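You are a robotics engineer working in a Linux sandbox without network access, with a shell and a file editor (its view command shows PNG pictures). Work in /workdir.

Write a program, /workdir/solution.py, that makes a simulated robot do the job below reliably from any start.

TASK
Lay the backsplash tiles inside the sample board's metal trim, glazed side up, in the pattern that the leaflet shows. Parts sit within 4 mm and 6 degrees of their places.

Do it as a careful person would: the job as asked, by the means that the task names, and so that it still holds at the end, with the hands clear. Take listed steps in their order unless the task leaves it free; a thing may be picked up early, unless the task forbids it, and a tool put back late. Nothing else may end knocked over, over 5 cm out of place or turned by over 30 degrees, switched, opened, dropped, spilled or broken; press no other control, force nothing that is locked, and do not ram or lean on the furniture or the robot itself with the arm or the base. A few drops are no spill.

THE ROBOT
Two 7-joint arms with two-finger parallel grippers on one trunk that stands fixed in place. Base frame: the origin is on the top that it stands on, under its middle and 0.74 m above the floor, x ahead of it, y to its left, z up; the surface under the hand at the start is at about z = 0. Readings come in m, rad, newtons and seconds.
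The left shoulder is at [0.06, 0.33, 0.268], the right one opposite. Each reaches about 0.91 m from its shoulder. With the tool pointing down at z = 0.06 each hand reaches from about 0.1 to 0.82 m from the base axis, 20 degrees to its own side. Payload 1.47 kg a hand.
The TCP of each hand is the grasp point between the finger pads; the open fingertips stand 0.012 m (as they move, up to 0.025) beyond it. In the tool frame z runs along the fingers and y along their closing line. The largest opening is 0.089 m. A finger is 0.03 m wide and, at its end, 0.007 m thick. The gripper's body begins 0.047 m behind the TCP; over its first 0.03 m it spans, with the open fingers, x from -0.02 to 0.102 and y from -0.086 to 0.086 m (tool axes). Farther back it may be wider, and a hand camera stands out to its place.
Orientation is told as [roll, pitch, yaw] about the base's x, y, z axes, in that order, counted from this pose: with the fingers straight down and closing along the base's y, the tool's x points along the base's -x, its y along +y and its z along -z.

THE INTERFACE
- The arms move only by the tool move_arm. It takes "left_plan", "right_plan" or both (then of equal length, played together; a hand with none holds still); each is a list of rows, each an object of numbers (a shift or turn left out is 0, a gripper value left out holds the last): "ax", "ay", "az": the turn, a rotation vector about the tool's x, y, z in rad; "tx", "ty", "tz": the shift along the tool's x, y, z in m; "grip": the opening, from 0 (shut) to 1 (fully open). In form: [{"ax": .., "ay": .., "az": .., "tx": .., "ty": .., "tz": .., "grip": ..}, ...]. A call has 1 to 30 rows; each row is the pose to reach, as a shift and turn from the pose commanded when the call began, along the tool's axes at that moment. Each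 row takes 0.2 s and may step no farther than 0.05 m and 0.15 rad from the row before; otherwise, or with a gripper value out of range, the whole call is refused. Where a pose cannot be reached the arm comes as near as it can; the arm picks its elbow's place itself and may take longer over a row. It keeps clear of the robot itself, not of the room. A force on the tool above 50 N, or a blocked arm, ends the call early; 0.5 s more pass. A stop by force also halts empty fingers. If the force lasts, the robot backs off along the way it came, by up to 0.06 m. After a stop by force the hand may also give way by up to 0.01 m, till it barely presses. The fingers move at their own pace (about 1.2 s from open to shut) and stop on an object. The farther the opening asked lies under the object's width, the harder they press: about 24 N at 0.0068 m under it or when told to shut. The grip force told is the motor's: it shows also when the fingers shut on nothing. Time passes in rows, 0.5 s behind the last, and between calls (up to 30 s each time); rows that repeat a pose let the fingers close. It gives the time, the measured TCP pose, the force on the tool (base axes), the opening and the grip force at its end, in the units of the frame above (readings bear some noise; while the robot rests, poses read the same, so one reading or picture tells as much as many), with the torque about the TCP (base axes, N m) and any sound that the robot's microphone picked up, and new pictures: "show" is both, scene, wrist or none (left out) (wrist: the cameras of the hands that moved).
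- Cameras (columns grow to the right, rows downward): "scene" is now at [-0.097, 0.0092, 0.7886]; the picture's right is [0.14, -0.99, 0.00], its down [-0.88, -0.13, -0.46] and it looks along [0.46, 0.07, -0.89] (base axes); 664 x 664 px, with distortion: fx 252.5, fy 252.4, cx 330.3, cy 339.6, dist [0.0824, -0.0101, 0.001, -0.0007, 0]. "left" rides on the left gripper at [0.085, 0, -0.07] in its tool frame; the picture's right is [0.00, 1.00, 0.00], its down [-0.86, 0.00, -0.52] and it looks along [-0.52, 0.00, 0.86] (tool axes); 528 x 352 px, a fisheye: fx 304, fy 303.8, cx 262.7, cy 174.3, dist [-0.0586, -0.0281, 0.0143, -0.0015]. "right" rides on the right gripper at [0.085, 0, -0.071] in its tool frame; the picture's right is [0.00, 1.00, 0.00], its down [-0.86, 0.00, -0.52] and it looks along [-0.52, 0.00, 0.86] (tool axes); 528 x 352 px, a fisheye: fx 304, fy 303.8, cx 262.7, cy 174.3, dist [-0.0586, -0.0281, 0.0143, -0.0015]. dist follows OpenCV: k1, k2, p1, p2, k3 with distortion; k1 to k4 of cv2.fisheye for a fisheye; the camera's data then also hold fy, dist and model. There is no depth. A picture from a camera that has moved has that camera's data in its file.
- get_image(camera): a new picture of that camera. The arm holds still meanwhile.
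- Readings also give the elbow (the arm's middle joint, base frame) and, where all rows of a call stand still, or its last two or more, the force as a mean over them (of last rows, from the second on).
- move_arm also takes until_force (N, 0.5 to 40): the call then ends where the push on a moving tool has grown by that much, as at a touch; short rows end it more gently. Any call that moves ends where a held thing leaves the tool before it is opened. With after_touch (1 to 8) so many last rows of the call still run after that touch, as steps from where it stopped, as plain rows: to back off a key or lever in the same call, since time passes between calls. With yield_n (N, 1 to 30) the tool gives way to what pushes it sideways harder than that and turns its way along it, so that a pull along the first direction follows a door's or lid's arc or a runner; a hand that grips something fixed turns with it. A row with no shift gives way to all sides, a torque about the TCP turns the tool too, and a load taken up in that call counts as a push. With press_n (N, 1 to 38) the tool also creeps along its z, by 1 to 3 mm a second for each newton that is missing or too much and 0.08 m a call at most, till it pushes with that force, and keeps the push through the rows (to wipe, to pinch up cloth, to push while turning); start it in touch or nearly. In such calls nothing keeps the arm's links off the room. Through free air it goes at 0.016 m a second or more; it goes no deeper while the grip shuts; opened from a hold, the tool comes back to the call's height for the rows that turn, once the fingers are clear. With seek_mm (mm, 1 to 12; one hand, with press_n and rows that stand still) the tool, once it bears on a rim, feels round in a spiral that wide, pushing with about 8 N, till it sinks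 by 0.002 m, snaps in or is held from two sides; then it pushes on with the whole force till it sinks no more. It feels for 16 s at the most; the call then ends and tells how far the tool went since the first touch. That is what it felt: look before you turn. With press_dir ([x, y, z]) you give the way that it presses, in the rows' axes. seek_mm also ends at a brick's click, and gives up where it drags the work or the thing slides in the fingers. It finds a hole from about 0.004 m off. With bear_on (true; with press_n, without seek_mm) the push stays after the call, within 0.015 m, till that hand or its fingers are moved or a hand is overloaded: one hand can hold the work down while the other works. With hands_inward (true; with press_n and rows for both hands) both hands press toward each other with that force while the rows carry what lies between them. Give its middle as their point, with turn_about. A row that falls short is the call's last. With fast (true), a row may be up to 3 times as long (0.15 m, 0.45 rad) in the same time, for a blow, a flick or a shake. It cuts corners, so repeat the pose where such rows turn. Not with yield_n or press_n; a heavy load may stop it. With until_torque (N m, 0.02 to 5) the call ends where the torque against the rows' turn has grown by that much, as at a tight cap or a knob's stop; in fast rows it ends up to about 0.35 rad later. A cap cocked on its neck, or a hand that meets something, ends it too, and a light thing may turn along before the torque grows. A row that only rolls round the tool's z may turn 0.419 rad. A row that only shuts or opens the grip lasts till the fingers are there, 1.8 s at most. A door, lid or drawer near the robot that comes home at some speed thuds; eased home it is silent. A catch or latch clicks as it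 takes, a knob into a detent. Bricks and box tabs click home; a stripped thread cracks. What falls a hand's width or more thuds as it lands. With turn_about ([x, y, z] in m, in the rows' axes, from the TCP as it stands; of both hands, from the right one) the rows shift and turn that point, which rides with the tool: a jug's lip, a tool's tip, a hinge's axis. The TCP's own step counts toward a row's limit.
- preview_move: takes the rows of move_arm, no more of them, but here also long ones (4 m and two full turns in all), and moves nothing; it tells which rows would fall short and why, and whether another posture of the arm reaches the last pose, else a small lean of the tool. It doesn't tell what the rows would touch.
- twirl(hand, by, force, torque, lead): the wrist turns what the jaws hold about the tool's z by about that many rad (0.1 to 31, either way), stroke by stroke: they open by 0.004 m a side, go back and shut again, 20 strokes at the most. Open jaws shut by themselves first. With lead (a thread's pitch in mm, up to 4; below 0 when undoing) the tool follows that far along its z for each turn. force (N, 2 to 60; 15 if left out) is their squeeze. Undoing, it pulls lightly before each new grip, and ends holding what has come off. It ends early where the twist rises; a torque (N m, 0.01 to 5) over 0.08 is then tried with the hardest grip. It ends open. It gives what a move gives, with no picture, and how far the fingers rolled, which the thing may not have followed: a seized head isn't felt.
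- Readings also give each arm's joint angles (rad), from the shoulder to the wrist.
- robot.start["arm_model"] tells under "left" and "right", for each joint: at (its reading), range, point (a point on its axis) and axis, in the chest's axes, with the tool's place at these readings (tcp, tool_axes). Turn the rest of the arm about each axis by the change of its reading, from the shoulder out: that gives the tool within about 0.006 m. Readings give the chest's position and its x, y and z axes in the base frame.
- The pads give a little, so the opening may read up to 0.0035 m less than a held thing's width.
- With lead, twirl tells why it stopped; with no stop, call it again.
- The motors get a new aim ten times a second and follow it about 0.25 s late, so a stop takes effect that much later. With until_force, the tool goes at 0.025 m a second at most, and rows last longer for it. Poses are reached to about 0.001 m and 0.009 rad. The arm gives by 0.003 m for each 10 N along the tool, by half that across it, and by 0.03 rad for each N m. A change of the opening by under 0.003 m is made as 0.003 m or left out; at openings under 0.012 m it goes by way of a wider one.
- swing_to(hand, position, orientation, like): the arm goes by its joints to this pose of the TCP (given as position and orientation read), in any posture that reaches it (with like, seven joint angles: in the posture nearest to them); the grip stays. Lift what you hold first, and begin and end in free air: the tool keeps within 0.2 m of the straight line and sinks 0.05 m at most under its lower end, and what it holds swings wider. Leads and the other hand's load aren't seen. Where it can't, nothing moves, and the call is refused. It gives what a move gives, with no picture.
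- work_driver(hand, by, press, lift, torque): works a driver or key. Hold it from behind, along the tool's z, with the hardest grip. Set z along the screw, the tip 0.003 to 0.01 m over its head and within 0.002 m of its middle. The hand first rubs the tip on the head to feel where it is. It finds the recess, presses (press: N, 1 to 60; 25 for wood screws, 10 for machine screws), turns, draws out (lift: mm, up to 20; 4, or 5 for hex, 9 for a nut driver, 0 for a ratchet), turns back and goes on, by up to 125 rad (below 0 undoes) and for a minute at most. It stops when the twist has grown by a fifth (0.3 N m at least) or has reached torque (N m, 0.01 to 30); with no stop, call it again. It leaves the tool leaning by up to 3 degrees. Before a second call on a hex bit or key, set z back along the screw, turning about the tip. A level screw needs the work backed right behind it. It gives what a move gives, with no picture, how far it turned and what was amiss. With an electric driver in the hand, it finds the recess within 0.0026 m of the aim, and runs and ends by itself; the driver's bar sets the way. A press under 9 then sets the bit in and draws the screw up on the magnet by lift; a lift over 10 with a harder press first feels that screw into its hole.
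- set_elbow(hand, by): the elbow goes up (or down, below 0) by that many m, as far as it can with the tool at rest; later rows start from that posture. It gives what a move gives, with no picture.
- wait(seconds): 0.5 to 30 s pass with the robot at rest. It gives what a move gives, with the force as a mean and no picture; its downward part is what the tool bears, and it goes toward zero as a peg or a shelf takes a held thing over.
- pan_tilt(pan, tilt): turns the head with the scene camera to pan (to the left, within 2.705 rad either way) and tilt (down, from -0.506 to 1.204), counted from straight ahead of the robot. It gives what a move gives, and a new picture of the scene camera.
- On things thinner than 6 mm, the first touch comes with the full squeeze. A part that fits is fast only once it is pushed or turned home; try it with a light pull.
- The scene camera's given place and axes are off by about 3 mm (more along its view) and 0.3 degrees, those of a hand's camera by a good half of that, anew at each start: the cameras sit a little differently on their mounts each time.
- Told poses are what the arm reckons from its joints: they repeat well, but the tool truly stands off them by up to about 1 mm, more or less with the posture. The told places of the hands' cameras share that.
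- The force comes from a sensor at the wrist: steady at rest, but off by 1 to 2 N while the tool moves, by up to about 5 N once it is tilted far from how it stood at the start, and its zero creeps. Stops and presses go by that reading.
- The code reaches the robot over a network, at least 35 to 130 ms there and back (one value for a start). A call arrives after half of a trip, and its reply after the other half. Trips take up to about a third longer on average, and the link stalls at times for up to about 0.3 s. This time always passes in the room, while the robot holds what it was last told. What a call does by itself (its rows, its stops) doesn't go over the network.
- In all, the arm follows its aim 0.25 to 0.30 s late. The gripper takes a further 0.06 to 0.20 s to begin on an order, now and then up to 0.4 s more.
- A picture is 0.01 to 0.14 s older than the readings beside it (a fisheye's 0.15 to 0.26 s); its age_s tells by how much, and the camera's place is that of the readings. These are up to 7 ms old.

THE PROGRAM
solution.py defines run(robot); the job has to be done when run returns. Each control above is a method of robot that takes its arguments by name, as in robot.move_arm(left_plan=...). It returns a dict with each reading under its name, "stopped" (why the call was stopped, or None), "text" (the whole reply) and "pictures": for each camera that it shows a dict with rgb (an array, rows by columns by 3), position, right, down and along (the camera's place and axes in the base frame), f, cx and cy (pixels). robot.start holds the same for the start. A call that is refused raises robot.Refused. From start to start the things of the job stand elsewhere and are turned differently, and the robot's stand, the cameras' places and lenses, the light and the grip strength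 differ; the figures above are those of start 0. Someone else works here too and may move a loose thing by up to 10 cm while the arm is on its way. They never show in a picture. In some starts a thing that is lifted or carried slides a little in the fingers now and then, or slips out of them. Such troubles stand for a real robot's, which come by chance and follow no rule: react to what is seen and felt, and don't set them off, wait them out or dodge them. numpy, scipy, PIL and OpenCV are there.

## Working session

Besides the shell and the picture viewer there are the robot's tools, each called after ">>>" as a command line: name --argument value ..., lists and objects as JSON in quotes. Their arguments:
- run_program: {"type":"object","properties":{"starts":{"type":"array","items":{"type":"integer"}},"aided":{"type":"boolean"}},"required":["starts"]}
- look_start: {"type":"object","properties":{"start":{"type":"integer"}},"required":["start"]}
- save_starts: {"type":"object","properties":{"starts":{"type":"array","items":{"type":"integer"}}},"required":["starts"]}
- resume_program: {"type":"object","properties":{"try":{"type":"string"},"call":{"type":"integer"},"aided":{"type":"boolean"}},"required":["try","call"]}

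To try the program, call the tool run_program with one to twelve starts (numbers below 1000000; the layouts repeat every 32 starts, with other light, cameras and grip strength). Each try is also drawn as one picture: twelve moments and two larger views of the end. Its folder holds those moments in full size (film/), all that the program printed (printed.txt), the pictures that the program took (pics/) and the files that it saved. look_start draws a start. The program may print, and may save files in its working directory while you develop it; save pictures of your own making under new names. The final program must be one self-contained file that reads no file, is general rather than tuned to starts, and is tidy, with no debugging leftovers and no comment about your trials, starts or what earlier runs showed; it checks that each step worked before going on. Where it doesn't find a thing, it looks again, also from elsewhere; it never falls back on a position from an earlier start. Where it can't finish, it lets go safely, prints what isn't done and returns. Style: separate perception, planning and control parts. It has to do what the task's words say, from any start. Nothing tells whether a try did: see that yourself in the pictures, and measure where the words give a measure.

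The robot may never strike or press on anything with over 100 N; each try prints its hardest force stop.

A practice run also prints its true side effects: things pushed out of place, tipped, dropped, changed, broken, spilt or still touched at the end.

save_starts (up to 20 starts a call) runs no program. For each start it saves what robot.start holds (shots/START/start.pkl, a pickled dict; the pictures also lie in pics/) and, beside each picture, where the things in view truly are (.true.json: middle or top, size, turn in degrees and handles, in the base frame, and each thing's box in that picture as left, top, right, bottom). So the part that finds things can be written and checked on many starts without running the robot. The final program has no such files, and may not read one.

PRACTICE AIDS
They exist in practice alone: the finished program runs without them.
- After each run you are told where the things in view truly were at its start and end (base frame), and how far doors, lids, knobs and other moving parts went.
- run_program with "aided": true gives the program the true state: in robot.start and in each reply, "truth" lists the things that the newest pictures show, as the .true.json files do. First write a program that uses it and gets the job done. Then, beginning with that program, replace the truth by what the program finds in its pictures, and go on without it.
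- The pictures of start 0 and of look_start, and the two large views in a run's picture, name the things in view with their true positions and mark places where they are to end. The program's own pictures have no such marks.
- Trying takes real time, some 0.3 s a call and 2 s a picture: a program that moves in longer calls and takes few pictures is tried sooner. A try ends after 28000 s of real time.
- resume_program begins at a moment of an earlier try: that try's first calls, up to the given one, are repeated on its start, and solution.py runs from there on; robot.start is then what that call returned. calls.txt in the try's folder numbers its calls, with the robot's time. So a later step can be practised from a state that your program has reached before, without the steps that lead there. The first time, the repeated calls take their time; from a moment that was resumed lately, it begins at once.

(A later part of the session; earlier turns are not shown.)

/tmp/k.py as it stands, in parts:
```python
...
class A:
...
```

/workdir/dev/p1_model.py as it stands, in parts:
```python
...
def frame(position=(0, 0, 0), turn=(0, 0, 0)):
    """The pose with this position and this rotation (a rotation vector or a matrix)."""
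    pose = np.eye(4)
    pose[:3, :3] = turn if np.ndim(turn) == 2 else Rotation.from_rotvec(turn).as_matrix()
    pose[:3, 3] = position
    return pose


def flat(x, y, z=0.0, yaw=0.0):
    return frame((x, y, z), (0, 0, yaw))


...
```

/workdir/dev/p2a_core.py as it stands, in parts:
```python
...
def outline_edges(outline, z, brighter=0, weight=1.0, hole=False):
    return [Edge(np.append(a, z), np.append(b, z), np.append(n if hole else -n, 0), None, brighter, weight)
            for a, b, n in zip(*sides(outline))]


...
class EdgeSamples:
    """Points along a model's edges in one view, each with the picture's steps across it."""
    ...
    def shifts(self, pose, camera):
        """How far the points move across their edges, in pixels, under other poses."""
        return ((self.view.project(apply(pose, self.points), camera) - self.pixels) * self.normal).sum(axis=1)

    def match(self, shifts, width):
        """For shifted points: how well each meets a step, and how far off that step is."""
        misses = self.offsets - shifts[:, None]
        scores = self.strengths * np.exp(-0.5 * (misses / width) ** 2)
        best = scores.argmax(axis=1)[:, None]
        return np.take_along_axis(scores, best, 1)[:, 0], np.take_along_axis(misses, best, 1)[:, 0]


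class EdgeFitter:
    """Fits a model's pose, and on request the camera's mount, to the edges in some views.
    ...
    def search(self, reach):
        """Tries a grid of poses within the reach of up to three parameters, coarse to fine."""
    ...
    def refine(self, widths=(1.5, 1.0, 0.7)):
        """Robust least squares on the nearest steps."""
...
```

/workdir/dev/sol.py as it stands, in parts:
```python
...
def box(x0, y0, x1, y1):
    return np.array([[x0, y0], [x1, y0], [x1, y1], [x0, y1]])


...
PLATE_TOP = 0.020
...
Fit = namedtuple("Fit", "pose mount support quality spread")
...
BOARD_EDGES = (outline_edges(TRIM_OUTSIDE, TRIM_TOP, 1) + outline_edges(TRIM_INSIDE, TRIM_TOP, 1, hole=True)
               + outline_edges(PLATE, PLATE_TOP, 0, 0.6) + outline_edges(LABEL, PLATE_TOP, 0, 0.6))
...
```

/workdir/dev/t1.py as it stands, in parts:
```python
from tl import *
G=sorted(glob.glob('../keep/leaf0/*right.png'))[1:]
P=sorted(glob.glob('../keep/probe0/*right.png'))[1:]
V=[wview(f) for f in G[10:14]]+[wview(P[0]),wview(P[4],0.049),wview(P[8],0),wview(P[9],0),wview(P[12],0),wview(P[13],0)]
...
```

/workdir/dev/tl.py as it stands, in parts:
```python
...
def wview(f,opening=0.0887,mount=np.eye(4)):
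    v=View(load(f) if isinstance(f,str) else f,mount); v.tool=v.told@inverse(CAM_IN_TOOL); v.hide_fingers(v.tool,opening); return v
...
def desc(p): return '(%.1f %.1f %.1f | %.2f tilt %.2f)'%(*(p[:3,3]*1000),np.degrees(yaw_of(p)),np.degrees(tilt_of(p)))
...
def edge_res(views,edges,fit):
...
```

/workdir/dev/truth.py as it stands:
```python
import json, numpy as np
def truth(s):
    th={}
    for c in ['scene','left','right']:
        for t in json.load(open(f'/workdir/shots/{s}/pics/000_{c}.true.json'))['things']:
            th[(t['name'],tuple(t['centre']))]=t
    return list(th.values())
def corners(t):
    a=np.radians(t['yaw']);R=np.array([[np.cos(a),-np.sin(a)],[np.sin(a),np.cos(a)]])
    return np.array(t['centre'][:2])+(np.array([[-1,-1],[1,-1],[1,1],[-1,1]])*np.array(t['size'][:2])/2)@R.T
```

View /workdir/pics/z.png

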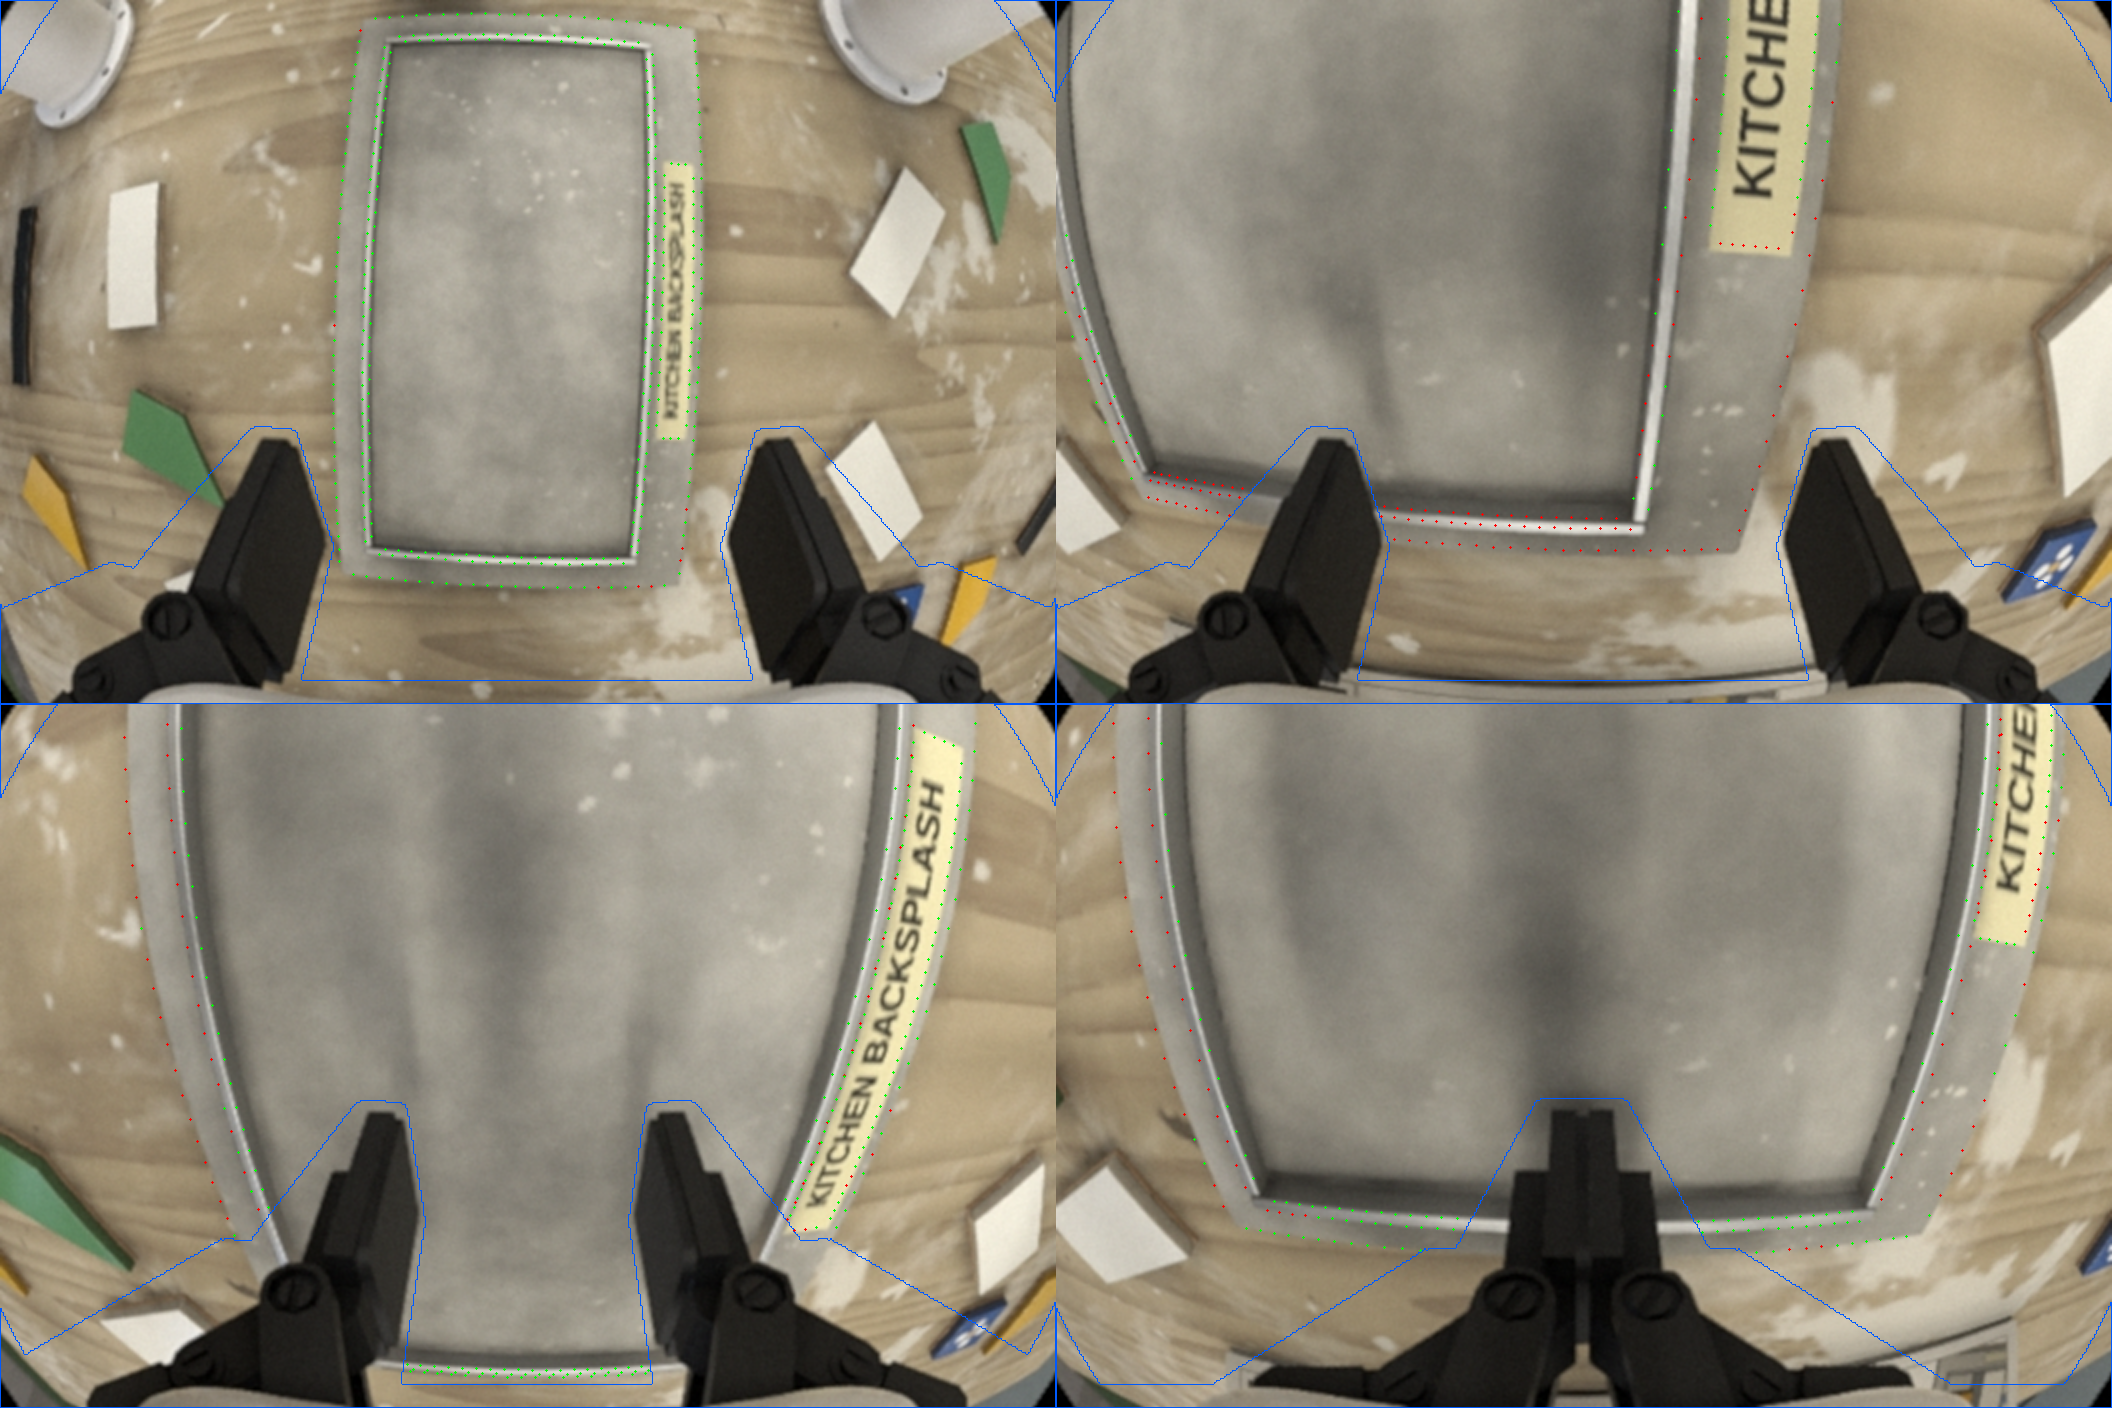

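```bash
cd /workdir/dev && cat > t2.py <<'EOF'
from tl import *
from scipy.optimize import least_squares
G=sorted(glob.glob('../keep/leaf0/*right.png'))[1:]
P=sorted(glob.glob('../keep/probe0/*right.png'))[1:]
F=sorted(glob.glob('../keep/exp2/*right.png'))[1:]
def edges(g):
    return (outline_edges(box(-g[0]-g[2],-g[1]-g[2],g[0]+g[2],g[1]+g[2]),g[10],1)+outline_edges(box(-g[0],-g[1],g[0],g[1]),g[10],1,hole=True)
      +outline_edges(box(-g[3],-g[4],g[3],g[5]),PLATE_TOP,0,.6)+outline_edges(box(-g[6],-g[7],g[6],-g[8]),PLATE_TOP+g[9],0,.6))
g0=np.array([.151,.076,.004,.175,.110,.100,.080,.105,.087,0,.029])
p0=flat(0.276,0.047,0,np.radians(178))@flat(0,0.005); p1=flat(0.311,-0.072,0,np.radians(-88))@flat(0,0.005)
sets=[([wview(f) for f in G[10:14]],p0,[0.48,-1.7,-5]),([wview(P[0]),wview(P[4],0.049),wview(P[8],0),wview(P[9],0),wview(P[12],0),wview(P[13],0)],p0,[0.48,-1.7,-5]),
 ([wview(F[0]),wview(F[8],.049),wview(F[11],.057),wview(F[19],.032),wview(F[24],.049),wview(F[27],.057),wview(F[28],.057)],p1,[0,0,0])]
items=[]
for V,p,m in sets:
    for v in V:
        v.pose=v.told@frame(np.array(m)/1000)
        f=EdgeFitter([v],BOARD_EDGES,p,[.01,.01,0.003,0.004,0.004,.05]).search([.008,.008,0,0,0,.03]).refine((3,2,1.5,1,.7))
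        print(desc(f.pose),round(f.quality,2)); items.append([v,f.pose])
    print()
g=g0.copy()
for it in range(5):
    Ed=edges(g);data=[]
    for v,p in items:
        s=EdgeSamples(v,v.pose,v.hidden,Ed,p,4);sc,mi=s.match(np.zeros(len(s.points)),[2,1.5,1,1,.8][it])
        t=np.array([np.linalg.norm(q-Ed[e].start)/np.linalg.norm(Ed[e].end-Ed[e].start) for q,e in zip(s.points,s.edge)])
        data.append((s,sc,mi,t))
    def res(x):
        Ed=edges(g+x[:11]/1000);A=np.array([e.start for e in Ed]);B=np.array([e.end for e in Ed]);out=[(g+x[:11]/1000-g0)*1000*np.array([3,3,.3,.3,.3,.3,.3,.3,.3,3,3])]
        for k,((v,p),(s,sc,mi,t)) in enumerate(zip(items,data)):
            d=x[11+6*k:17+6*k]/1000
            s.points=A[s.edge]*(1-t[:,None])+B[s.edge]*t[:,None]
            out.append((s.shifts(p@frame(d[:3],d[3:]),v.pose)-mi)*np.sqrt(sc));out.append(d*1000*np.array([.01,.01,.3,.3,.3,.01]))
        return np.concatenate(out)
    r=least_squares(res,np.zeros(11+6*len(items)),max_nfev=3);g=g+r.x[:11]/1000
    for k,i in enumerate(items): d=r.x[11+6*k:17+6*k]/1000;i[1]=i[1]@frame(d[:3],d[3:])
    print(g*1000,np.sqrt(np.mean(r.fun**2)))
for v,p in items: print(desc(p),edge_res([v],edges(g),Fit(p,np.eye(4),0,0,0)))
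EOF
time python3 t2.py | sed 's/\[\(-\?[0-9.]*\)\]/\1/g'
```

```text
(271.3 42.3 0.3 | 178.34 tilt 0.25) 0.81
(272.1 42.7 -0.7 | 178.37 tilt 0.41) 0.73
(287.9 42.2 0.2 | 178.20 tilt 0.45) 0.45
(274.1 43.7 -0.7 | 178.36 tilt 0.13) 0.68

(271.6 42.6 -0.3 | 178.24 tilt 0.42) 0.64
(272.2 43.0 -0.5 | 178.49 tilt 0.55) 0.65
(275.7 43.5 -1.4 | 178.28 tilt 0.06) 0.5
(272.5 43.2 -0.3 | 178.39 tilt 0.58) 0.58
(272.0 43.1 0.2 | 178.33 tilt 0.35) 0.58
(272.6 43.3 -0.2 | 178.56 tilt 0.31) 0.61

(318.0 -72.4 -3.4 | -87.75 tilt 0.29) 0.8
(317.4 -72.8 -2.3 | -87.94 tilt 0.27) 0.65
(317.3 -73.4 -2.7 | -87.92 tilt 0.33) 0.72
(317.5 -73.2 -2.3 | -87.99 tilt 0.35) 0.7
(317.5 -74.1 -2.5 | -88.01 tilt 0.50) 0.56
(317.0 -73.4 -3.1 | -87.93 tilt 0.48) 0.71
(317.9 -73.3 -3.2 | -87.96 tilt 0.17) 0.79

[151.3   76.22   3.46 174.86 110.41  99.21  79.97 104.96  87.01   0.77  28.75] 0.46389319970365306
[151.31  76.23   3.33 174.78 110.41  98.95  79.93 104.84  86.94   0.99  28.64] 0.3927808962626791
[151.2   76.17   3.33 174.63 110.34  98.79  79.9  104.79  86.89   0.98  28.6 ] 0.319467731886635
[151.1   76.12   3.32 174.49 110.29  98.7   79.87 104.73  86.84   0.99  28.59] 0.31447894448521696
[151.03  76.09   3.33 174.4  110.28  98.65  79.86 104.74  86.83   0.98  28.59] 0.27613297128831205
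(271.4 42.2 1.3 | 178.35 tilt 0.25) {0: 0.02, 1: -0.46, 2: -0.03, 3: -0.47, 4: 0.05, 5: -0.44, 6: 0.08, 7: -0.32, 8: 0.05, 9: -0.2, 10: 0.22, 11: 0.11, 12: -0.12, 14: -0.29}
(272.3 42.4 -0.3 | 178.37 tilt 0.28) {0: 0.03, 2: 0.58, 3: -0.19, 4: 0.06, 6: 0.19, 7: -0.18, 8: 0.04, 10: -0.06, 11: 0.05, 12: -0.06, 14: -0.06}
(287.2 42.1 0.6 | 178.34 tilt 0.41) {0: 0.08, 2: 0.87, 4: 0.06, 6: 0.18, 8: -0.0, 10: -0.1, 12: -0.05, 14: -0.1}
(274.0 43.4 -0.7 | 178.40 tilt 0.38) {0: 0.25, 2: 0.68, 3: -0.54, 4: 0.23, 6: 0.0, 7: -0.27, 8: 0.08, 10: -0.85, 11: 0.03, 12: -0.08, 14: -0.1, 15: 0.07}
(271.9 42.4 -0.4 | 178.30 tilt 0.35) {0: 0.06, 2: 0.14, 3: -1.58, 4: 0.07, 6: 0.07, 7: -0.11, 8: 0.04, 10: 0.12, 11: 1.92, 12: -0.03, 13: 0.03, 14: -0.04}
(272.1 42.8 -0.5 | 178.40 tilt 0.39) {0: 0.09, 2: 0.14, 3: -1.97, 4: 0.12, 6: 0.09, 7: -0.07, 8: 0.1, 10: 0.08, 11: 1.72, 12: 0.04, 13: 0.06, 14: 0.02}
(272.0 42.7 -0.1 | 178.20 tilt 0.05) {0: -0.2, 2: 0.23, 4: -0.8, 6: 0.44, 8: 0.1, 10: -0.14, 12: -0.3, 14: 0.6}
(272.5 43.5 -0.4 | 178.43 tilt 0.34) {0: 0.12, 2: -1.18, 4: 0.39, 6: -0.2, 8: -0.08, 10: 0.08, 12: 0.01, 13: -0.01, 14: -0.02}
(272.4 43.0 0.2 | 178.35 tilt 0.20) {0: -0.0, 3: -0.49, 4: -0.03, 6: 0.05, 7: -0.32, 8: 0.01, 10: 0.06, 11: 0.01, 12: 0.04, 14: 0.09, 15: 0.01}
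(272.2 43.2 -0.1 | 178.54 tilt 0.20) {0: 1.25, 1: -0.2, 2: 0.77, 4: 0.07, 5: -0.25, 6: 0.07, 8: -0.09, 9: 0.02, 10: -0.11, 12: 0.22}
(318.6 -73.4 -2.8 | -87.78 tilt 0.19) {0: -1.06, 1: 0.14, 2: -0.06, 4: -0.06, 5: 0.17, 6: 0.01, 8: 0.1, 9: 0.02, 10: 0.06, 12: 0.13, 14: -0.11}
(317.9 -73.0 -1.6 | -87.96 tilt 0.23) {0: -0.54, 1: 2.64, 2: -0.14, 3: 1.73, 4: -0.38, 5: -0.71, 6: -0.23, 7: -0.0, 8: -0.04, 9: -0.16, 10: 0.01, 11: 0.11, 12: 0.62, 14: 0.95}
(317.8 -73.3 -2.1 | -87.89 tilt 0.25) {0: -0.81, 1: 0.66, 2: -0.14, 3: 0.86, 4: -0.01, 5: 0.02, 6: -0.2, 7: 0.1, 8: -0.49, 9: -0.44, 10: 0.03, 11: -0.06, 12: 0.13, 14: -2.2}
(317.8 -72.9 -1.7 | -87.90 tilt 0.32) {0: -0.2, 1: -0.12, 2: -0.47, 3: 0.25, 4: -0.46, 5: -0.27, 6: -0.36, 7: 0.18, 8: -0.02, 9: -0.18, 10: 0.05, 11: 0.01, 12: -0.08, 14: 0.38}
(318.2 -74.1 -2.1 | -87.99 tilt 0.47) {0: -0.06, 1: 0.32, 2: 0.04, 4: 0.07, 5: 0.13, 6: 0.03, 8: -0.06, 9: 0.06, 10: -0.02, 12: 0.46, 14: -0.43}
(317.5 -73.6 -2.4 | -87.99 tilt 0.39) {0: -0.39, 1: 0.23, 2: -0.08, 4: -0.13, 5: 0.18, 6: -0.05, 7: -0.54, 8: 0.24, 9: 0.0, 10: 0.1, 11: -0.29, 12: -0.08, 14: 0.21}
(318.3 -73.3 -2.1 | -87.95 tilt 0.16) {0: 0.04, 1: 0.45, 2: -0.01, 3: 0.19, 4: -0.37, 5: 0.11, 6: -0.0, 7: 0.14, 8: -0.32, 9: -0.26, 10: 0.07, 11: -0.09, 12: 0.17, 14: 0.56}
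real	0m7.323s
user	0m11.510s
sys	0m0.204s
```

```bash
cd /workdir; ls; ls dev keep keep/*; cat dev/build.sh
```

```text
dev
keep
pics
runs
shots
solution.py
start0
dev:
base.py
build.sh
cam.py
col.py
kin.py
p1_model.py
p2a_core.py
sheet.py
sol.py
t1.py
t2.py
tl.py
truth.py

keep:
exp2
leaf0
probe0
rest1

keep/exp2:
000_left.json
000_left.png
000_right.json
000_right.png
000_scene.json
000_scene.png
002_right.json
002_right.png
067_right.json
067_right.png
075_right.json
075_right.png
077_right.json
077_right.png
079_right.json
079_right.png
083_right.json
083_right.png
086_right.json
086_right.png
088_right.json
088_right.png
092_right.json
092_right.png
095_right.json
095_right.png
097_right.json
097_right.png
099_right.json
099_right.png
102_right.json
102_right.png
105_right.json
105_right.png
109_right.json
109_right.png
111_right.json
111_right.png
115_right.json
115_right.png
117_right.json
117_right.png
119_right.json
119_right.png
122_right.json
122_right.png
124_right.json
124_right.png
128_right.json
128_right.png
131_right.json
131_right.png
133_right.json
133_right.png
137_right.json
137_right.png
140_right.json
140_right.png
142_right.json
142_right.png
144_right.json
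144_right.png
146_right.json
146_right.png

keep/leaf0:
000_left.json
000_left.png
000_right.json
000_right.png
000_scene.json
000_scene.png
003_right.json
003_right.png
005_right.json
005_right.png
008_right.json
008_right.png
010_right.json
010_right.png
012_right.json
012_right.png
014_right.json
014_right.png
017_right.json
017_right.png
019_right.json
019_right.png
021_right.json
021_right.png
023_right.json
023_right.png
026_right.json
026_right.png
028_right.json
028_right.png
030_right.json
030_right.png
033_right.json
033_right.png
035_scene.json
035_scene.png

keep/probe0:
000_left.json
000_left.png
000_right.json
000_right.png
000_scene.json
000_scene.png
013_right.json
013_right.png
025_right.json
025_right.png
036_right.json
036_right.png
047_right.json
047_right.png
058_right.json
058_right.png
069_right.json
069_right.png
080_right.json
080_right.png
091_right.json
091_right.png
107_right.json
107_right.png
115_right.json
115_right.png
128_right.json
128_right.png
134_right.json
134_right.png
140_right.json
140_right.png
146_right.json
146_right.png

keep/rest1:
000_left.json
000_left.png
000_right.json
000_right.png
000_scene.json
000_scene.png
002_left.json
002_left.png
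005_right.json
005_right.png
006_scene.json
006_scene.png
#!/bin/bash
cd /workdir/dev; cat p[0-9]*.py > sol.py
[ "$1" = "go" ] && cp sol.py ../solution.py
python3 -m pyflakes sol.py 2>/dev/null; true
```

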